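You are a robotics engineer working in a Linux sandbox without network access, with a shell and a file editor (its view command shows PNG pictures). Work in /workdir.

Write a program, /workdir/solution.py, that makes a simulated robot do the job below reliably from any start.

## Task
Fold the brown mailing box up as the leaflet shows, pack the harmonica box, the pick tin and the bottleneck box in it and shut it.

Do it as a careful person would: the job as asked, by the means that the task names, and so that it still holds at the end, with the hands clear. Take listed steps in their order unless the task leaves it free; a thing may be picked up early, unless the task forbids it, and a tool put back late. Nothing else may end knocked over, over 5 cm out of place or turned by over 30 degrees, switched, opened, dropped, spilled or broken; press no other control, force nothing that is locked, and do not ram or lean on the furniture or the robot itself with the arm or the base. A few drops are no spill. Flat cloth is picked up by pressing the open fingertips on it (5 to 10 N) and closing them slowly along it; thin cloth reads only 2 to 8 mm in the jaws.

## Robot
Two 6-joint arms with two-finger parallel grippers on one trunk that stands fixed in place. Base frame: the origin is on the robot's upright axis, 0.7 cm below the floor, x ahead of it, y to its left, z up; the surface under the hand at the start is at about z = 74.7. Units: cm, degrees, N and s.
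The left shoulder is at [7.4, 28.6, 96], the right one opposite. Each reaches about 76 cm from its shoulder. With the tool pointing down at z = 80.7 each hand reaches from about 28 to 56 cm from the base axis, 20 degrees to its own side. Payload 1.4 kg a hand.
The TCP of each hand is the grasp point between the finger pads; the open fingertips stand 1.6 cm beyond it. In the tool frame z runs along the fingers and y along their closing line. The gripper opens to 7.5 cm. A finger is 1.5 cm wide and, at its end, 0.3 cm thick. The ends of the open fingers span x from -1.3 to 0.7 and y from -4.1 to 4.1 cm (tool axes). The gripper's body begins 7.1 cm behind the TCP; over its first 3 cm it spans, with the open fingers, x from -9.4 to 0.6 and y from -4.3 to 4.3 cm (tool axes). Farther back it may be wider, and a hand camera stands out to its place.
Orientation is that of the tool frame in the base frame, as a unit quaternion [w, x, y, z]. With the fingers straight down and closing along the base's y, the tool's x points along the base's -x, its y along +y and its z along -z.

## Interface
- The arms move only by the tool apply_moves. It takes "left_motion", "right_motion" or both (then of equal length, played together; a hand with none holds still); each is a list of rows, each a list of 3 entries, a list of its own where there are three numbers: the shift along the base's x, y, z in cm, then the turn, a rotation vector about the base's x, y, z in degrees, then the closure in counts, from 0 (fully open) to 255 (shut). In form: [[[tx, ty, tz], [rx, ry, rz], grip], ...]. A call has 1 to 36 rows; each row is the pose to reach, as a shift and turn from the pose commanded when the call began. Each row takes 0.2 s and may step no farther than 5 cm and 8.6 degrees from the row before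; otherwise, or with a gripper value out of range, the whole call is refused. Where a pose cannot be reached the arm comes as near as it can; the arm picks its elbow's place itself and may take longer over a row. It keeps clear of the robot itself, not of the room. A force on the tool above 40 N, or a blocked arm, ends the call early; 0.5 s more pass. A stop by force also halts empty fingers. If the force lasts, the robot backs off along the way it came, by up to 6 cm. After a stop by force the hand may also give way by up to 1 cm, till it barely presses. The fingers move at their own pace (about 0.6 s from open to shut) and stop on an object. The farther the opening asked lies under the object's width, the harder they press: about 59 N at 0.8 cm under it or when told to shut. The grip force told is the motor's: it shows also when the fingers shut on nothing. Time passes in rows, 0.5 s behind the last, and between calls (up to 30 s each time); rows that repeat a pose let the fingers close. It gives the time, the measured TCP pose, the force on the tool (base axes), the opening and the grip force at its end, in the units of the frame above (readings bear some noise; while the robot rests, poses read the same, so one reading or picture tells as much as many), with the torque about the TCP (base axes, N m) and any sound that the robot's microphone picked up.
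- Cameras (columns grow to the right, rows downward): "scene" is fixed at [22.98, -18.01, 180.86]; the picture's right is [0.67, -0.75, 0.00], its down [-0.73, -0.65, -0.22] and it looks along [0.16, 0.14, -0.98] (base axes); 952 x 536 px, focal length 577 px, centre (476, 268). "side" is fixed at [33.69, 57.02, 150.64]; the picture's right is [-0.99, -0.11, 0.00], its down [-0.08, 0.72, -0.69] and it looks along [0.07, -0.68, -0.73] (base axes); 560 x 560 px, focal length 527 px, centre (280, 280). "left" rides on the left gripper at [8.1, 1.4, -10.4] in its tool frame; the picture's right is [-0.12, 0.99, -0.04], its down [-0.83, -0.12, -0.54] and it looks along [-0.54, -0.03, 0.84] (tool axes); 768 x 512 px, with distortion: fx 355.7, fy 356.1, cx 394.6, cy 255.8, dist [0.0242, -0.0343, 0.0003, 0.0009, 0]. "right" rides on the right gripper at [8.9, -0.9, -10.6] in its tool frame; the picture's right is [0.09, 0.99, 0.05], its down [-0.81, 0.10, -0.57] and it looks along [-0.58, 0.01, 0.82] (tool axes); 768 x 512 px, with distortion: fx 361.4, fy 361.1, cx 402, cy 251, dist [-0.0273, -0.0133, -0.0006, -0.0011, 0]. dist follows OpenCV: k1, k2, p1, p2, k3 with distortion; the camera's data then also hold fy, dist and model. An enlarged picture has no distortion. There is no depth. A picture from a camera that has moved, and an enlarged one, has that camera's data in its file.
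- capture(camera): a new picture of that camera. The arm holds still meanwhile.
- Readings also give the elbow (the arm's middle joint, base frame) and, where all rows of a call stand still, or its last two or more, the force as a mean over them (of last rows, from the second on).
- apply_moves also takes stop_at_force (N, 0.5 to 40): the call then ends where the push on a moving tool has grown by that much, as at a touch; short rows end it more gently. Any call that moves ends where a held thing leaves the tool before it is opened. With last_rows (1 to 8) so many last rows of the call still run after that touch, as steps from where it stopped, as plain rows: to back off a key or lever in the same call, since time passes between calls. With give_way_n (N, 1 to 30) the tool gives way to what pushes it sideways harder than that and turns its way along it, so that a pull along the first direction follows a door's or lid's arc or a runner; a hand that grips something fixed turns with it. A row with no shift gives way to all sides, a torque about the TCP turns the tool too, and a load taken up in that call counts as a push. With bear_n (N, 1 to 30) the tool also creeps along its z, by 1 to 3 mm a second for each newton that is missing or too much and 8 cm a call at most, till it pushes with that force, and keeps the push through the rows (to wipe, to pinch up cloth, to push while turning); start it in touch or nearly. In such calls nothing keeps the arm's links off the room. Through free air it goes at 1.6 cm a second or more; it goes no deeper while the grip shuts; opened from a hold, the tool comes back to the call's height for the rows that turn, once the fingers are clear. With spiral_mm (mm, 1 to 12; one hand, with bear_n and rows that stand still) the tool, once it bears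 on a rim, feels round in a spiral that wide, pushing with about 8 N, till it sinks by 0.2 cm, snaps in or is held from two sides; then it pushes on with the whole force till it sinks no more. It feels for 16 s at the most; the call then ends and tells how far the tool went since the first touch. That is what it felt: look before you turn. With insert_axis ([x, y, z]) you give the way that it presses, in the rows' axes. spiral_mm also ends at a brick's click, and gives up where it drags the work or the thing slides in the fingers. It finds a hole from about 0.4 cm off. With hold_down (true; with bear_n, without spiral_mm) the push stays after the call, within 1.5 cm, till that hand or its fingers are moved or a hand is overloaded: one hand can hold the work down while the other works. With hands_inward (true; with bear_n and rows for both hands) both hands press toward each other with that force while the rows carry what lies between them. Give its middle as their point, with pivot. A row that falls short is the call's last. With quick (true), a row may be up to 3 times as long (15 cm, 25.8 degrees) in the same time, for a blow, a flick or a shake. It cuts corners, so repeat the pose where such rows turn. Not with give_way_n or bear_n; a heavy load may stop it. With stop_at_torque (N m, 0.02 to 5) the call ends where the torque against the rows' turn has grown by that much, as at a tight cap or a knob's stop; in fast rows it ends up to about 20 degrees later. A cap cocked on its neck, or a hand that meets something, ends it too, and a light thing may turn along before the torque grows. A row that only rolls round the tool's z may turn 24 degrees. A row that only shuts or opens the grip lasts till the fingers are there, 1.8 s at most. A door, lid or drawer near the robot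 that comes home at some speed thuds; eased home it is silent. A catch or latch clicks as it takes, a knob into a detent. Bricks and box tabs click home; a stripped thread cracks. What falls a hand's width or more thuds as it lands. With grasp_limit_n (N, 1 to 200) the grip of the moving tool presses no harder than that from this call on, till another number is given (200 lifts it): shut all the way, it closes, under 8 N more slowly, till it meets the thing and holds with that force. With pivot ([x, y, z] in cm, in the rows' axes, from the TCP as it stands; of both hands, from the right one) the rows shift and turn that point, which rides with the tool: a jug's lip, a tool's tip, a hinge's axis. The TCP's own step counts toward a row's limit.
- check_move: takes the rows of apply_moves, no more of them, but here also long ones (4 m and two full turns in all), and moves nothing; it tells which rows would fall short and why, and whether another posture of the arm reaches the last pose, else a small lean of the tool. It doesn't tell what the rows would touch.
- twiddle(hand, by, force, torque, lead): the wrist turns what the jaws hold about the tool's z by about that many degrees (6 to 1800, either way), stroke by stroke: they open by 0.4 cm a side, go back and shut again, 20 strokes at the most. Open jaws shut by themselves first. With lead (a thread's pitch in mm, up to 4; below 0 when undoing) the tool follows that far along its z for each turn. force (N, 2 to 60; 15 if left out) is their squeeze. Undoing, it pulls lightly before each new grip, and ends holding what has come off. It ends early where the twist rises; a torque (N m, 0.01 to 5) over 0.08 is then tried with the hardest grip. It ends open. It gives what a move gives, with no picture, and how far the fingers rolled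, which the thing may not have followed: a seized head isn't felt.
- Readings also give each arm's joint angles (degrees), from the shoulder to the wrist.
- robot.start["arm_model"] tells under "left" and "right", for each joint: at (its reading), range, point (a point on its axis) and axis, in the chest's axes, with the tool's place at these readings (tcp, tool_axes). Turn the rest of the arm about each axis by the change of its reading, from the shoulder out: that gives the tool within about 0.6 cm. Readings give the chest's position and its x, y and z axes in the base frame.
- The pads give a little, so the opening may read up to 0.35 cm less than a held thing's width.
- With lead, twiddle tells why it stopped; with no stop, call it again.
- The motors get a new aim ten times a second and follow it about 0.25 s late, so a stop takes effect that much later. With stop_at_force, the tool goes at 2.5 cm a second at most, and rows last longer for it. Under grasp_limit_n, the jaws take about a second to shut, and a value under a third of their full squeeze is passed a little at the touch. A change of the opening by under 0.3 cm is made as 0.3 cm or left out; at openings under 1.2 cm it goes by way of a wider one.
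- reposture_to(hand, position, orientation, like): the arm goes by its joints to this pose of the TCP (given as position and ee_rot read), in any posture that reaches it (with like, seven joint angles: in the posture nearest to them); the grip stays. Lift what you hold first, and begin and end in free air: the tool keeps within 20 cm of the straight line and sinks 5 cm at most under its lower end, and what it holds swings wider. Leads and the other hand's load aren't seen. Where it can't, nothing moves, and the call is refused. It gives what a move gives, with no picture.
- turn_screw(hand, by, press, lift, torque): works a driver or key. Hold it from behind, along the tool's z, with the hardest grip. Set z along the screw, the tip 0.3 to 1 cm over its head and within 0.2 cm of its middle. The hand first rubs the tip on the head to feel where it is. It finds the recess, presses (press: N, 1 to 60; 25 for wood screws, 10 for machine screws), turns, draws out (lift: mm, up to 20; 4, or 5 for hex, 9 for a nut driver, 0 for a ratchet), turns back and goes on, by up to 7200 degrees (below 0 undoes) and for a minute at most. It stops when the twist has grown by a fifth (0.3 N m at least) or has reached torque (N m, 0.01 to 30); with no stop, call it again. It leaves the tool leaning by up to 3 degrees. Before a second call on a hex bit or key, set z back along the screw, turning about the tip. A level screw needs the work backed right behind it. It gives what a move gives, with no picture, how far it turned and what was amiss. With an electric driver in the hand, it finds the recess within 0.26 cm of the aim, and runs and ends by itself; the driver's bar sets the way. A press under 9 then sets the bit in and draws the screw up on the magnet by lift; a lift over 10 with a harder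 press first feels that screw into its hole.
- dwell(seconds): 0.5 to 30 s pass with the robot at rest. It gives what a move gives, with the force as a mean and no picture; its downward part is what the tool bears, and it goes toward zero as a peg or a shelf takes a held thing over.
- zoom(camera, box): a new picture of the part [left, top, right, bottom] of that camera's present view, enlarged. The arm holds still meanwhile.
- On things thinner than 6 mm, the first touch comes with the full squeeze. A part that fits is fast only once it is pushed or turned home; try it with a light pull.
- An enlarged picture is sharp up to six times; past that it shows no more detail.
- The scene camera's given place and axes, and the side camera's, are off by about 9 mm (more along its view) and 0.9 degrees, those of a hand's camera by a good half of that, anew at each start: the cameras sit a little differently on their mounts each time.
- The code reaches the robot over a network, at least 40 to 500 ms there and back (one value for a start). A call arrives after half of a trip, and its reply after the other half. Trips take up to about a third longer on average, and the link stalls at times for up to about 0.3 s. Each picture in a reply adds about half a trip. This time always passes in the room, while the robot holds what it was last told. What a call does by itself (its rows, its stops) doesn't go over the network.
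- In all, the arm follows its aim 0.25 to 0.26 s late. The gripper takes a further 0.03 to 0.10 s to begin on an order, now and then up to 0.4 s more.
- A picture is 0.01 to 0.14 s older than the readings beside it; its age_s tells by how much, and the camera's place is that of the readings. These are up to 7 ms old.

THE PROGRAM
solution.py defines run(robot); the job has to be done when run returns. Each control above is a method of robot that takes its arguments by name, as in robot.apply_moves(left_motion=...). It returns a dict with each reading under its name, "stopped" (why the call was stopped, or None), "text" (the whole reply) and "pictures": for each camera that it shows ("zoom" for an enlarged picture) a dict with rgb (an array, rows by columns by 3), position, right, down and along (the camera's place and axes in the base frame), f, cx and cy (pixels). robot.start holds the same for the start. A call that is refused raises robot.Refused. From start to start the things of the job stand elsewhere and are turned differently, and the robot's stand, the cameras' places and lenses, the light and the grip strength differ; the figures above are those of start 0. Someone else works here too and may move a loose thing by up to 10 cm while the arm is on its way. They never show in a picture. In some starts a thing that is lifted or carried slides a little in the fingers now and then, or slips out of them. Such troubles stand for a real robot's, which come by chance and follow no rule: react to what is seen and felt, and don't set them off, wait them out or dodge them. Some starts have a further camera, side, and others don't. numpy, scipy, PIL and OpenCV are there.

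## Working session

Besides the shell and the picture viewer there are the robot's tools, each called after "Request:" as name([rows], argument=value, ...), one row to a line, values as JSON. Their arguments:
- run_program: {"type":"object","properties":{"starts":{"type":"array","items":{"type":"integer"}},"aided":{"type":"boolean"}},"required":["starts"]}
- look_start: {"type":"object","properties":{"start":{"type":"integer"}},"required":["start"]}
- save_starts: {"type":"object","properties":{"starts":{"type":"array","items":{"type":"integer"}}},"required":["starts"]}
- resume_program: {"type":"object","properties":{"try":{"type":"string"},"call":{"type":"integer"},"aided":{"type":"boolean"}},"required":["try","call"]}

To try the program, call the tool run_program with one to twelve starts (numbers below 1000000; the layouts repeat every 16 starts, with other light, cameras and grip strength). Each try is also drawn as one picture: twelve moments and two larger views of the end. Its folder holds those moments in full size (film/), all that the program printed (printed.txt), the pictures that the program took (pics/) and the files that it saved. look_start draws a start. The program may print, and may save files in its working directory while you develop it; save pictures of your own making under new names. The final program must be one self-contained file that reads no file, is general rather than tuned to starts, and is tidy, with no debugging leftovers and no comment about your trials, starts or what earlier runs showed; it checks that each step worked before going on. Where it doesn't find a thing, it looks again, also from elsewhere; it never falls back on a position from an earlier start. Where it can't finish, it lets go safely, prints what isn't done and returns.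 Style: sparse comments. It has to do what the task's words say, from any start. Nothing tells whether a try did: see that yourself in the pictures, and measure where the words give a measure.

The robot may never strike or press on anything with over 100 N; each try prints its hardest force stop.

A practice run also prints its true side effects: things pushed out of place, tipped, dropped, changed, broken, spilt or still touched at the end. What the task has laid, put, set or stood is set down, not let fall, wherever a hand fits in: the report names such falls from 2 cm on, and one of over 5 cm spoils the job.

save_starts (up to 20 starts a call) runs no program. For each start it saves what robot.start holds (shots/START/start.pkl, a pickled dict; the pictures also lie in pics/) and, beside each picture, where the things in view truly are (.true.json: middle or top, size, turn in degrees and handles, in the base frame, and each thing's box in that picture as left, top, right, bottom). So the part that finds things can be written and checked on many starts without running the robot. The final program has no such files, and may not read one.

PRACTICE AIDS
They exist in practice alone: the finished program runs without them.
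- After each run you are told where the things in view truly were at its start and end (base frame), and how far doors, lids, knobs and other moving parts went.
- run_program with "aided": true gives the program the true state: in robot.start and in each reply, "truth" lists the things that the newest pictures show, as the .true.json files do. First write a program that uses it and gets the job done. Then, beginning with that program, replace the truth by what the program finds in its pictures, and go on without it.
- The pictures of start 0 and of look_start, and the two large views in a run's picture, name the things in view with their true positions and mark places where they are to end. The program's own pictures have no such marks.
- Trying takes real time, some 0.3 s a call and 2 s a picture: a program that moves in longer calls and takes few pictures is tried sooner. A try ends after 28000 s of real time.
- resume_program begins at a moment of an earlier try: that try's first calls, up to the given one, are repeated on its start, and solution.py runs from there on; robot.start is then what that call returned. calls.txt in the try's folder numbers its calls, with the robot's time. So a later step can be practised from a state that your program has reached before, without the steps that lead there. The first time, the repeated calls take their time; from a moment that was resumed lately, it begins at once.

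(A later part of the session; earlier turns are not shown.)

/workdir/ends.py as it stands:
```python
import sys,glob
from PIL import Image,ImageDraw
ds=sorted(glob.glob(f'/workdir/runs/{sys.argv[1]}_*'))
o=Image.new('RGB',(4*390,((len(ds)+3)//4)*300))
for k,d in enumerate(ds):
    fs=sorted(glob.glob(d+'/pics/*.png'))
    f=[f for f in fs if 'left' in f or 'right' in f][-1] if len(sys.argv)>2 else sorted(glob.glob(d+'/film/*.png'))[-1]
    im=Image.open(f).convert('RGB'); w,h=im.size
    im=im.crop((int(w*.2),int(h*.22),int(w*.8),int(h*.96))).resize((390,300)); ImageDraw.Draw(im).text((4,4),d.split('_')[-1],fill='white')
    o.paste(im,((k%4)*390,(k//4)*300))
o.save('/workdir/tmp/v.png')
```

Request:
run_program(starts=[9616,9617,9618,9619], aided=false)

```text
start 9616: the program ran to its end; ended at 1149 s after 555 calls; force stops 0; side effects: none; picture: runs/114_start9616/film.png
truly, at the start (base frame, cm): brown mailing box middle [34.9, 9.4, 74.8], turned 156.0 degrees; harmonica box middle [46.2, -37.3, 76.8], turned 163.0 degrees; brown mailing box inside top [34.8, 9.3, 75.0], turned 156.0 degrees; pick tin middle [47.4, -28.8, 76.6], turned -151.0 degrees; bottleneck box middle [53.7, -25.1, 77.2], turned 112.0 degrees; brown mailing box right back ear middle [19.8, 3.4, 74.8], turned to 0.0 degrees (shut 90.0, open 0.0); brown mailing box back wall middle [30.0, -1.2, 74.8], turned to -0.0 degrees (shut 90.0, open 0.0); brown mailing box right side middle [24.7, 14.1, 74.8], turned to 0.0 degrees (shut 90.0, open 0.0); brown mailing box right lid wing middle [16.0, -7.5, 74.8], turned to 0.0 degrees (shut 90.0, open 0.0); brown mailing box lid middle [25.4, -11.4, 74.8], turned to 0.0 degrees (shut 90.0, open 0.0); brown mailing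 box left back ear middle [40.2, -5.8, 74.8], turned to 0.0 degrees (shut 90.0, open 0.0); brown mailing box left side middle [45.1, 4.8, 74.8], turned to 0.0 degrees (shut 90.0, open 0.0); brown mailing box lid flap middle [20.9, -21.2, 74.8], turned to 0.0 degrees (shut 90.0, open 0.0); brown mailing box right front ear middle [29.5, 24.8, 74.8], turned to -0.0 degrees (shut 90.0, open 0.0); brown mailing box front wall middle [39.7, 20.1, 74.8], turned to -0.0 degrees (shut 90.0, open 0.0); brown mailing box left lid wing middle [34.5, -16.0, 74.8], turned to 0.0 degrees (shut 90.0, open 0.0)
truly, at the end (base frame, cm): brown mailing box middle [39.1, 9.1, 74.8], turned -174.0 degrees; harmonica box middle [39.1, 4.7, 76.2], turned -174.0 degrees; brown mailing box inside top [39.1, 8.9, 75.0], turned -174.0 degrees; pick tin middle [34.5, 10.9, 76.0], turned -150.0 degrees; bottleneck box middle [42.0, 11.9, 76.6], turned 97.0 degrees; teal band t-shirt middle [22.8, -57.7, 77.9], its own corners (two of the hem, then the upper outer ends) [[14.9, -57.2, 74.8], [22.2, -57.3, 74.8], [26.5, -68.1, 74.8], [18.3, -49.4, 74.8]], the middle of its top edge [30.8, -61.0, 75.2], 20% lying open; folded teal t-shirt middle [52.1, -64.8, 77.6]; folded teal t-shirt middle [51.8, -64.0, 75.7]
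truly, parts that move: brown mailing box right back ear turns from 90 (shut) to 0 (open) degrees: 0 at the start, -4.8 to 150.7 on the way, 89.9 at the end; brown mailing box back wall turns from 90 (shut) to 0 (open) degrees: -0 at the start, -2.6 to 90.5 on the way, 87.7 at the end; brown mailing box right side turns from 90 (shut) to 0 (open) degrees: 0 at the start, 0 to 136.9 on the way, 89.6 at the end; brown mailing box right lid wing turns from 90 (shut) to 0 (open) degrees: 0 at the start, 0 to 152.2 on the way, 90.2 at the end; brown mailing box lid turns from 90 (shut) to 0 (open) degrees: 0 at the start, -0.9 to 94.5 on the way, 94.5 at the end; brown mailing box left back ear turns from 90 (shut) to 0 (open) degrees: 0 at the start, -19.8 to 151.5 on the way, 89.8 at the end; brown mailing box left side turns from 90 (shut) to 0 (open) degrees: 0 at the start, 0 to 143.3 on the way, 89.6 at the end; brown mailing box lid flap turns from 90 (shut) to 0 (open) degrees: 0 at the start, 0 to 107 on the way, 85.3 at the end

start 9617: the program ran to its end; ended at 1268 s after 615 calls; force stops 0; side effects: none; picture: runs/114_start9617/film.png
truly, at the start (base frame, cm): brown mailing box middle [27.0, 15.4, 73.3], turned 173.0 degrees; harmonica box middle [60.0, 7.0, 75.3], turned 164.0 degrees; brown mailing box inside top [27.0, 15.2, 73.5], turned 173.0 degrees; pick tin middle [57.8, -3.5, 75.2], turned -91.0 degrees; bottleneck box middle [52.2, -9.3, 75.6], turned 9.0 degrees; teal band t-shirt middle [32.1, -49.1, 76.3], its own corners (two of the hem, then the upper outer ends) [[24.3, -50.4, 73.3], [31.4, -48.8, 73.3], [38.2, -58.3, 73.3], [25.8, -42.1, 73.3]], the middle of its top edge [40.7, -50.3, 73.7], 20% lying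 open; brown mailing box front wall middle [28.5, 27.0, 73.3], turned to -0.0 degrees (shut 90.0, open 0.0); brown mailing box wall top middle [28.9, 29.9, 73.3], turned to -0.0 degrees (shut 90.0, open 0.0); brown mailing box left front ear middle [39.6, 25.6, 73.3], turned to -0.0 degrees (shut 90.0, open 0.0); brown mailing box inner wall middle [29.3, 32.7, 73.3], turned to 0.0 degrees (shut 90.0, open 0.0); brown mailing box left side middle [38.2, 13.9, 73.3], turned to 0.0 degrees (shut 90.0, open 0.0); brown mailing box right front ear middle [17.4, 28.4, 73.3], turned to -0.0 degrees (shut 90.0, open 0.0); brown mailing box right side middle [15.9, 16.8, 73.3], turned to 0.0 degrees (shut 90.0, open 0.0); brown mailing box back wall middle [25.6, 3.7, 73.3], turned to -0.0 degrees (shut 90.0, open 0.0); folded teal t-shirt middle [59.8, -53.5, 76.1]; brown mailing box left back ear middle [36.7, 2.4, 73.3], turned to 0.0 degrees (shut 90.0, open 0.0)
truly, at the end (base frame, cm): brown mailing box middle [38.7, 4.9, 73.3], turned 175.0 degrees; harmonica box middle [42.9, 4.6, 74.7], turned 85.0 degrees; brown mailing box inside top [38.7, 4.7, 73.5], turned 175.0 degrees; pick tin middle [36.1, 0.7, 74.6], turned 175.0 degrees; bottleneck box middle [36.1, 8.1, 75.0], turned 86.0 degrees; teal band t-shirt middle [32.1, -49.1, 76.3], its own corners (two of the hem, then the upper outer ends) [[24.3, -50.4, 73.3], [31.4, -48.8, 73.3], [38.2, -58.3, 73.3], [25.8, -42.1, 73.3]], the middle of its top edge [40.7, -50.3, 73.7], 20% lying open
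truly, parts that move: brown mailing box front wall turns from 90 (shut) to 0 (open) degrees: -0 at the start, -0.1 to 93.4 on the way, 89.5 at the end; brown mailing box wall top turns from 90 (shut) to 0 (open) degrees: -0 at the start, -0 to 97.3 on the way, 80.6 at the end; brown mailing box left front ear turns from 90 (shut) to 0 (open) degrees: -0 at the start, -21.8 to 131.5 on the way, 89.6 at the end; brown mailing box inner wall turns from 90 (shut) to 0 (open) degrees: 0 at the start, 0 to 108.5 on the way, 98.5 at the end; brown mailing box left side turns from 90 (shut) to 0 (open) degrees: 0 at the start, 0 to 144 on the way, 89.2 at the end; brown mailing box right front ear turns from 90 (shut) to 0 (open) degrees: -0 at the start, -10.8 to 130.9 on the way, 89.6 at the end; brown mailing box right side turns from 90 (shut) to 0 (open) degrees: 0 at the start, 0 to 139.8 on the way, 89.1 at the end; brown mailing box back wall turns from 90 (shut) to 0 (open) degrees: -0 at the start, -2.3 to 90.5 on the way, 90 at the end

start 9618: the program ran to its end; ended at 1092 s after 530 calls; force stops 0; side effects: none; picture: runs/114_start9618/film.png
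truly, at the start (base frame, cm): brown mailing box middle [32.9, 20.6, 74.8], turned -165.0 degrees; harmonica box middle [59.7, 8.8, 76.8], turned 21.0 degrees; brown mailing box inside top [33.0, 20.4, 74.9], turned -165.0 degrees; pick tin middle [63.7, 0.7, 76.5], turned 126.0 degrees; bottleneck box middle [61.3, -7.8, 77.0], turned -57.0 degrees; teal band t-shirt middle [38.9, -41.6, 77.8], its own corners (two of the hem, then the upper outer ends) [[31.1, -43.0, 74.8], [38.1, -41.3, 74.8], [44.9, -50.8, 74.7], [32.5, -34.6, 74.7]], the middle of its top edge [47.4, -42.8, 75.1], 20% lying open; brown mailing box front wall middle [30.0, 31.9, 74.8], turned to -0.0 degrees (shut 90.0, open 0.0); brown mailing box left side middle [43.8, 23.4, 74.8], turned to 0.0 degrees (shut 90.0, open 0.0); brown mailing box right side middle [22.1, 17.8, 74.8], turned to 0.0 degrees (shut 90.0, open 0.0); brown mailing box back wall middle [35.9, 9.3, 74.8], turned to -0.0 degrees (shut 90.0, open 0.0); brown mailing box wall top middle [29.2, 34.7, 74.8], turned to -0.0 degrees (shut 90.0, open 0.0); brown mailing box left front ear middle [40.8, 34.8, 74.8], turned to -0.0 degrees (shut 90.0, open 0.0); brown mailing box right front ear middle [19.1, 29.1, 74.8], turned to -0.0 degrees (shut 90.0, open 0.0); brown mailing box inner wall middle [28.5, 37.5, 74.8], turned to 0.0 degrees (shut 90.0, open 0.0); brown mailing box left back ear middle [46.7, 12.1, 74.8], turned to 0.0 degrees (shut 90.0, open 0.0); brown mailing box right back ear middle [25.1, 6.5, 74.8], turned to 0.0 degrees (shut 90.0, open 0.0)
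truly, at the end (base frame, cm): brown mailing box middle [40.9, 4.4, 74.8], turned 177.0 degrees; harmonica box middle [40.5, 0.5, 76.3], turned -3.0 degrees; brown mailing box inside top [40.9, 4.2, 74.9], turned 177.0 degrees; pick tin middle [37.0, 6.7, 76.0], turned 93.0 degrees; bottleneck box middle [43.9, 6.8, 76.5], turned 57.0 degrees; teal band t-shirt middle [38.9, -41.6, 77.8], its own corners (two of the hem, then the upper outer ends) [[31.1, -43.0, 74.8], [38.1, -41.3, 74.8], [44.9, -50.8, 74.7], [32.5, -34.6, 74.7]], the middle of its top edge [47.4, -42.8, 75.1], 20% lying open
truly, parts that move: brown mailing box front wall turns from 90 (shut) to 0 (open) degrees: -0 at the start, -0 to 93.3 on the way, 89.5 at the end; brown mailing box left side turns from 90 (shut) to 0 (open) degrees: 0 at the start, 0 to 143.4 on the way, 89.6 at the end; brown mailing box right side turns from 90 (shut) to 0 (open) degrees: 0 at the start, 0 to 139 on the way, 89.6 at the end; brown mailing box back wall turns from 90 (shut) to 0 (open) degrees: -0 at the start, -2.4 to 90.5 on the way, 87.7 at the end; brown mailing box wall top turns from 90 (shut) to 0 (open) degrees: -0 at the start, -0 to 97.9 on the way, 80.3 at the end; brown mailing box left front ear turns from 90 (shut) to 0 (open) degrees: -0 at the start, -20 to 131.7 on the way, 89.6 at the end; brown mailing box right front ear turns from 90 (shut) to 0 (open) degrees: -0 at the start, -9.2 to 130.6 on the way, 89.6 at the end; brown mailing box inner wall turns from 90 (shut) to 0 (open) degrees: 0 at the start, 0 to 107.6 on the way, 98.8 at the end

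start 9619: the program ran to its end; ended at 756 s after 338 calls; force stops 0; side effects: none; picture: runs/114_start9619/film.png
truly, at the start (base frame, cm): brown mailing box middle [27.4, 21.3, 73.4], turned -179.0 degrees; harmonica box middle [50.4, -8.1, 75.3], turned 7.0 degrees; brown mailing box inside top [27.4, 21.1, 73.6], turned -179.0 degrees; pick tin middle [50.8, 0.4, 75.4], turned 170.0 degrees; bottleneck box middle [52.4, 7.9, 75.6], turned 130.0 degrees; teal band t-shirt middle [27.7, -44.7, 76.4], its own corners (two of the hem, then the upper outer ends) [[19.8, -45.3, 73.4], [27.0, -44.3, 73.4], [32.8, -54.4, 73.4], [22.0, -37.1, 73.4]], the middle of its top edge [36.1, -46.7, 73.8], 20% lying open; brown mailing box left side middle [38.6, 21.4, 73.4], turned to 0.0 degrees (shut 90.0, open 0.0); brown mailing box front wall middle [27.2, 33.0, 73.4], turned to -0.0 degrees (shut 90.0, open 0.0); brown mailing box left front ear middle [38.4, 33.2, 73.4], turned to -0.0 degrees (shut 90.0, open 0.0); brown mailing box wall top middle [27.2, 35.9, 73.4], turned to -0.0 degrees (shut 90.0, open 0.0); folded teal t-shirt middle [53.8, -47.1, 76.2]; brown mailing box inner wall middle [27.1, 38.7, 73.4], turned to 0.0 degrees (shut 90.0, open 0.0); brown mailing box back wall middle [27.5, 9.5, 73.4], turned to -0.0 degrees (shut 90.0, open 0.0); brown mailing box right side middle [16.1, 21.1, 73.4], turned to 0.0 degrees (shut 90.0, open 0.0); folded teal t-shirt middle [53.6, -46.3, 74.2]; brown mailing box left back ear middle [38.7, 9.7, 73.4], turned to 0.0 degrees (shut 90.0, open 0.0)
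truly, at the end (base frame, cm): brown mailing box middle [34.7, 16.3, 73.4], turned 166.0 degrees; harmonica box middle [50.4, -8.1, 75.3], turned 7.0 degrees; brown mailing box inside top [34.6, 16.1, 73.6], turned 166.0 degrees; pick tin middle [50.8, 0.4, 75.4], turned 170.0 degrees; bottleneck box middle [52.4, 7.9, 75.6], turned 130.0 degrees; teal band t-shirt middle [27.7, -44.7, 76.4], its own corners (two of the hem, then the upper outer ends) [[19.8, -45.3, 73.4], [27.0, -44.3, 73.4], [32.8, -54.4, 73.4], [22.0, -37.1, 73.4]], the middle of its top edge [36.1, -46.7, 73.8], 20% lying open; brown mailing box wall top middle [36.8, 24.9, 78.6], turned to 80.1 degrees (shut 90.0, open 0.0); brown mailing box front wall middle [36.9, 25.2, 76.0], turned to 89.5 degrees (shut 90.0, open 0.0); brown mailing box inner wall middle [36.7, 24.5, 76.1], turned to 98.9 degrees (shut 90.0, open 0.0); folded teal t-shirt middle [53.8, -47.1, 76.2]; brown mailing box lid flap middle [26.8, -14.9, 81.3], turned to 26.2 degrees (shut 90.0, open 0.0); brown mailing box right side middle [26.2, 18.4, 76.0], turned to 88.8 degrees (shut 90.0, open 0.0); folded teal t-shirt middle [53.6, -46.3, 74.2]
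truly, parts that move: brown mailing box left side turns from 90 (shut) to 0 (open) degrees: 0 at the start, 0 to 141.9 on the way, 88.8 at the end; brown mailing box front wall turns from 90 (shut) to 0 (open) degrees: -0 at the start, -0 to 93.7 on the way, 89.5 at the end; brown mailing box left front ear turns from 90 (shut) to 0 (open) degrees: -0 at the start, -15.9 to 131 on the way, 89.6 at the end; brown mailing box wall top turns from 90 (shut) to 0 (open) degrees: -0 at the start, -0 to 97.3 on the way, 80.1 at the end; brown mailing box inner wall turns from 90 (shut) to 0 (open) degrees: 0 at the start, 0 to 107.4 on the way, 98.9 at the end; brown mailing box back wall turns from 90 (shut) to 0 (open) degrees: -0 at the start, -2.6 to 50.5 on the way, 17.8 at the end; brown mailing box right side turns from 90 (shut) to 0 (open) degrees: 0 at the start, 0 to 137.2 on the way, 88.8 at the end; brown mailing box left back ear turns from 90 (shut) to 0 (open) degrees: 0 at the start, -15.8 to 151.6 on the way, 89.3 at the end
Not done: fold up the back wall, fold the wings and the flap, pack the three things, shut the lid (the back stays at 16 degrees).
```

```bash
cd /workdir && python3 ends.py 114; ls runs/114_start9617 runs/114_start9617/film; ls runs/114_start9617/pics | tail -30; tail -60 runs/114_start9617/calls.txt | cut -c1-200
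```

```text
runs/114_start9617:
calls.txt
film
film.png
pics
printed.txt
solution.py

runs/114_start9617/film:
00_0s.png
01_43s.png
02_84s.png
03_131s.png
04_196s.png
05_288s.png
06_411s.png
07_577s.png
08_797s.png
09_941s.png
10_1109s.png
11_1268s.png
614_zoom.json
614_zoom.png
622_zoom.json
622_zoom.png
623_zoom.json
623_zoom.png
624_right.json
624_right.png
631_zoom.json
631_zoom.png
632_zoom.json
632_zoom.png
633_right.json
633_right.png
634_zoom.json
634_zoom.png
635_zoom.json
635_zoom.png
636_right.json
636_right.png
639_left.json
639_left.png
640_right.json
640_right.png
665_zoom.json
665_zoom.png
666_zoom.json
666_zoom.png
667_left.json
667_left.png
556 1149.6 s zoom
557 1150.0 s zoom
558 1150.4 s capture
559 1153.0 s apply_moves
560 1153.2 s capture
561 1155.8 s zoom
562 1158.7 s apply_moves
563 1159.6 s apply_moves
564 1161.1 s apply_moves
565 1165.2 s apply_moves
566 1166.9 s apply_moves
567 1170.3 s apply_moves
568 1170.5 s zoom
569 1170.8 s zoom
570 1171.1 s capture
571 1173.2 s apply_moves
572 1174.1 s apply_moves
573 1175.0 s apply_moves
574 1178.0 s apply_moves
575 1179.3 s apply_moves
576 1181.0 s apply_moves
577 1181.2 s zoom
578 1181.5 s zoom
579 1181.8 s capture
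580 1183.2 s zoom
581 1185.0 s zoom
582 1187.2 s capture
583 1194.3 s apply_moves
584 1198.3 s apply_moves
585 1198.5 s capture
586 1198.9 s capture
587 1201.5 s apply_moves
588 1206.8 s apply_moves
589 1209.2 s apply_moves
590 1211.9 s apply_moves
591 1213.8 s apply_moves
592 1215.1 s apply_moves
593 1216.0 s apply_moves
594 1216.9 s apply_moves
595 1218.8 s apply_moves
596 1219.7 s apply_moves
597 1220.6 s apply_moves
598 1222.5 s apply_moves
599 1223.4 s apply_moves
600 1225.8 s apply_moves
601 1228.3 s apply_moves
602 1231.1 s apply_moves
603 1239.8 s dwell
604 1242.1 s apply_moves
605 1244.4 s apply_moves
606 1245.3 s apply_moves
607 1246.4 s apply_moves
608 1251.3 s apply_moves
609 1253.4 s apply_moves
610 1253.6 s zoom
611 1254.0 s zoom
612 1254.2 s capture
613 1263.3 s apply_moves
614 1264.2 s apply_moves
615 1268.0 s apply_moves
```

View /workdir/runs/114_start9617/film.png

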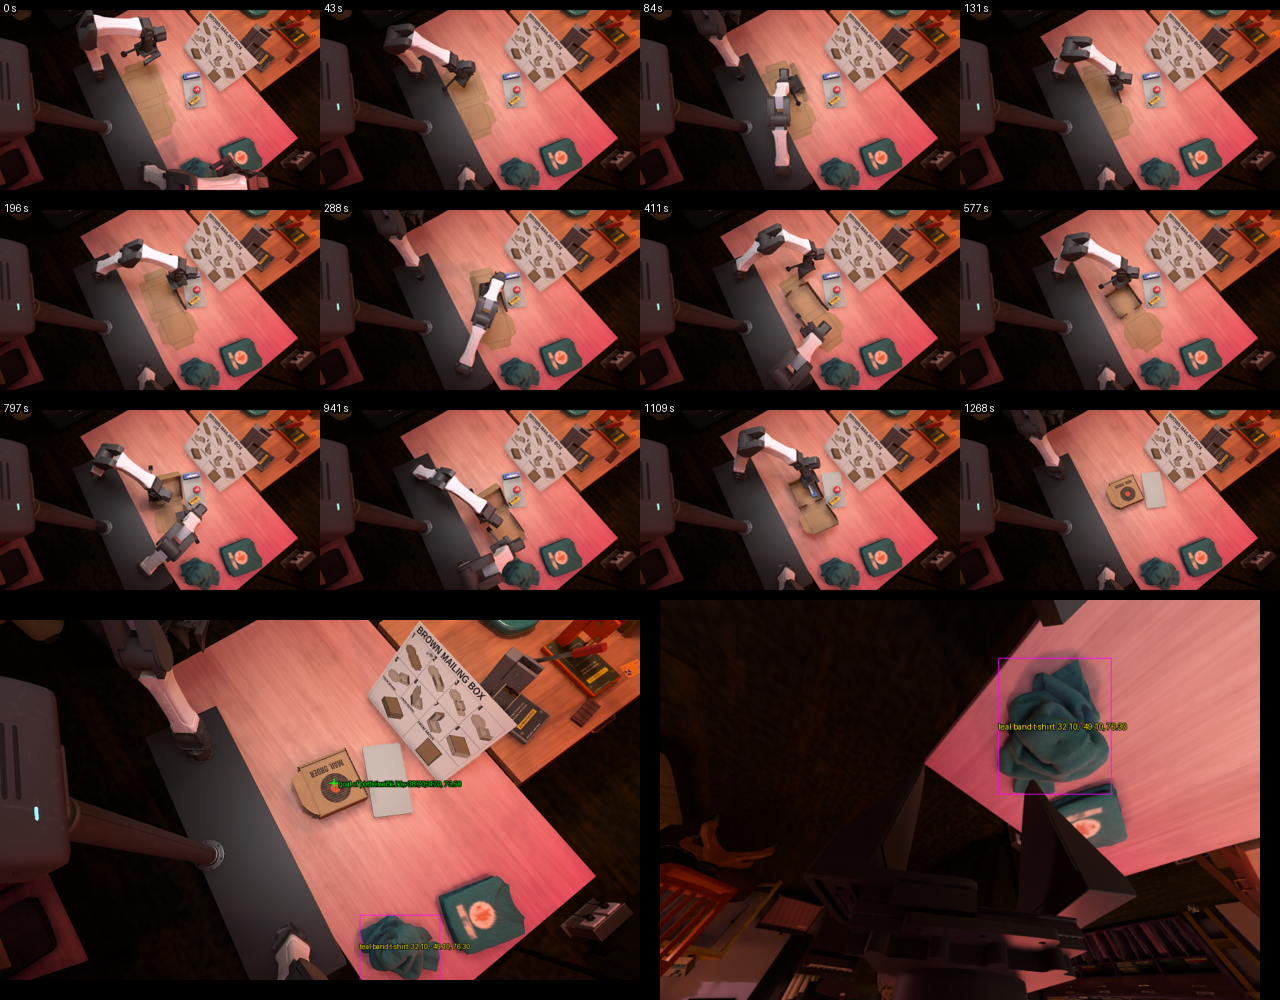

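View /workdir/runs/114_start9619/film.png

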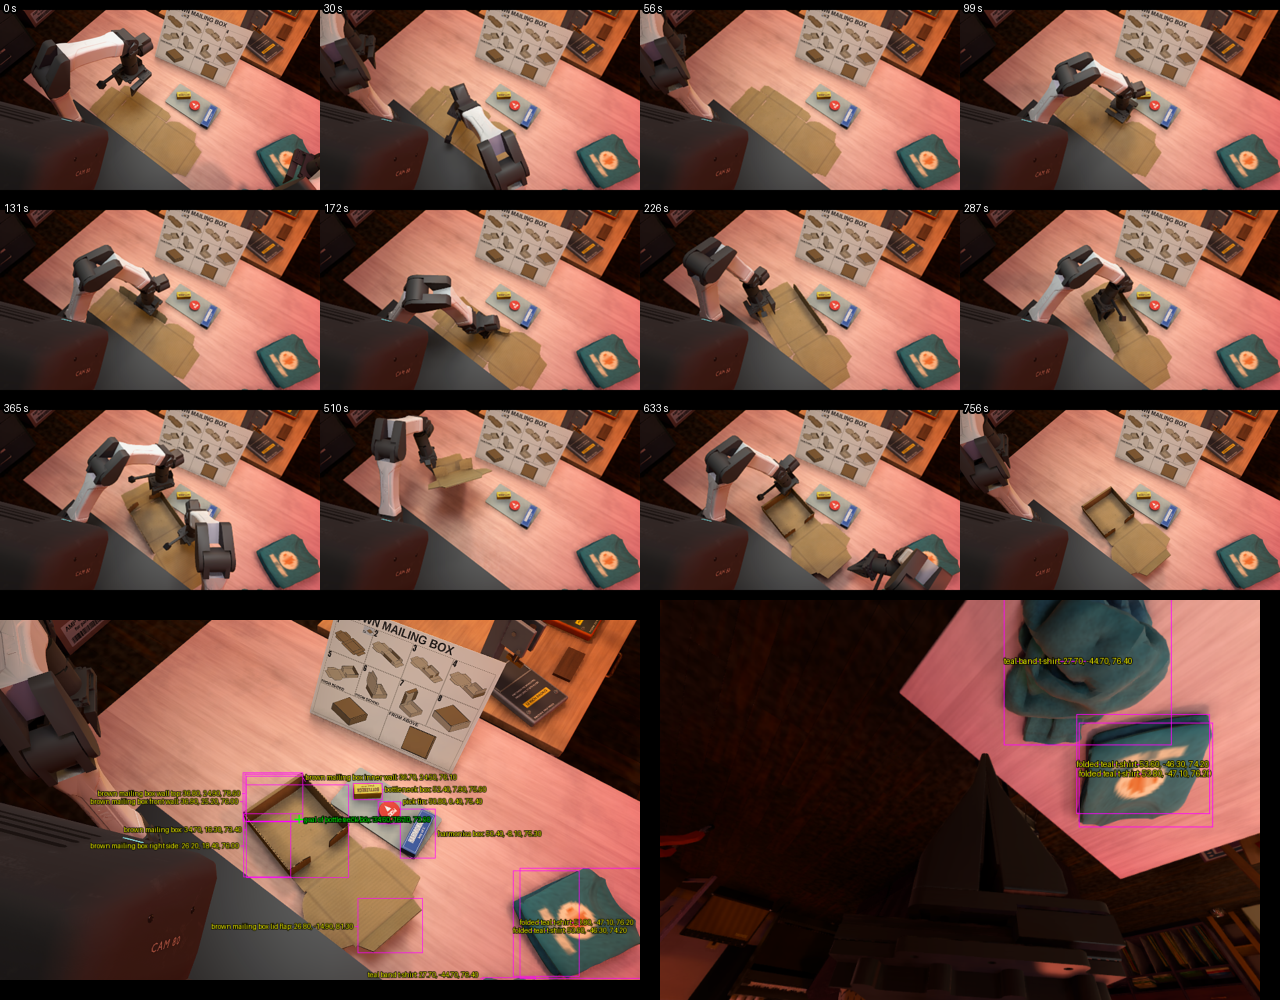

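```bash
cd /workdir && cat sh.py; ls runs/114_start9617/pics | grep png | tail -32 | tr '\n' ' '; python3 sh.py 114_start9617 3 613 614 622 623 631 632 665 666 667
```

```text
"""sh.py RUN cols n n n...: a run's own pictures"""
import cv2,numpy as np,glob,sys
d=sorted(glob.glob(f'/workdir/runs/{sys.argv[1]}*'))[0]+'/pics/'; c=int(sys.argv[2]); ns=list(map(int,sys.argv[3:])); W=1500//c
def g(n):
    f=glob.glob(d+'%03d_*.png'%n)[0]; im=cv2.imread(f)
    h,w=im.shape[:2]
    if 'zoom' in f: im=im[h//6:h*5//6+h//8,w//7:w*6//7]
    im=cv2.resize(im,(W,W*5//6)); cv2.putText(im,f.split('/')[-1],(5,20),0,0.6,(255,0,0),2); return im
ims=[g(n) for n in ns]; ims+=[0*ims[0]]*(-len(ims)%c)
cv2.imwrite('/workdir/tmp/v.png',np.vstack([np.hstack(ims[i:i+c]) for i in range(0,len(ims),c)]))
581_zoom.png 582_left.png 583_zoom.png 584_zoom.png 585_left.png 589_right.png 590_zoom.png 598_zoom.png 599_zoom.png 600_right.png 606_zoom.png 607_zoom.png 608_right.png 609_zoom.png 610_zoom.png 611_right.png 613_right.png 614_zoom.png 622_zoom.png 623_zoom.png 624_right.png 631_zoom.png 632_zoom.png 633_right.png 634_zoom.png 635_zoom.png 636_right.png 639_left.png 640_right.png 665_zoom.png 666_zoom.png 667_left.png 
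```

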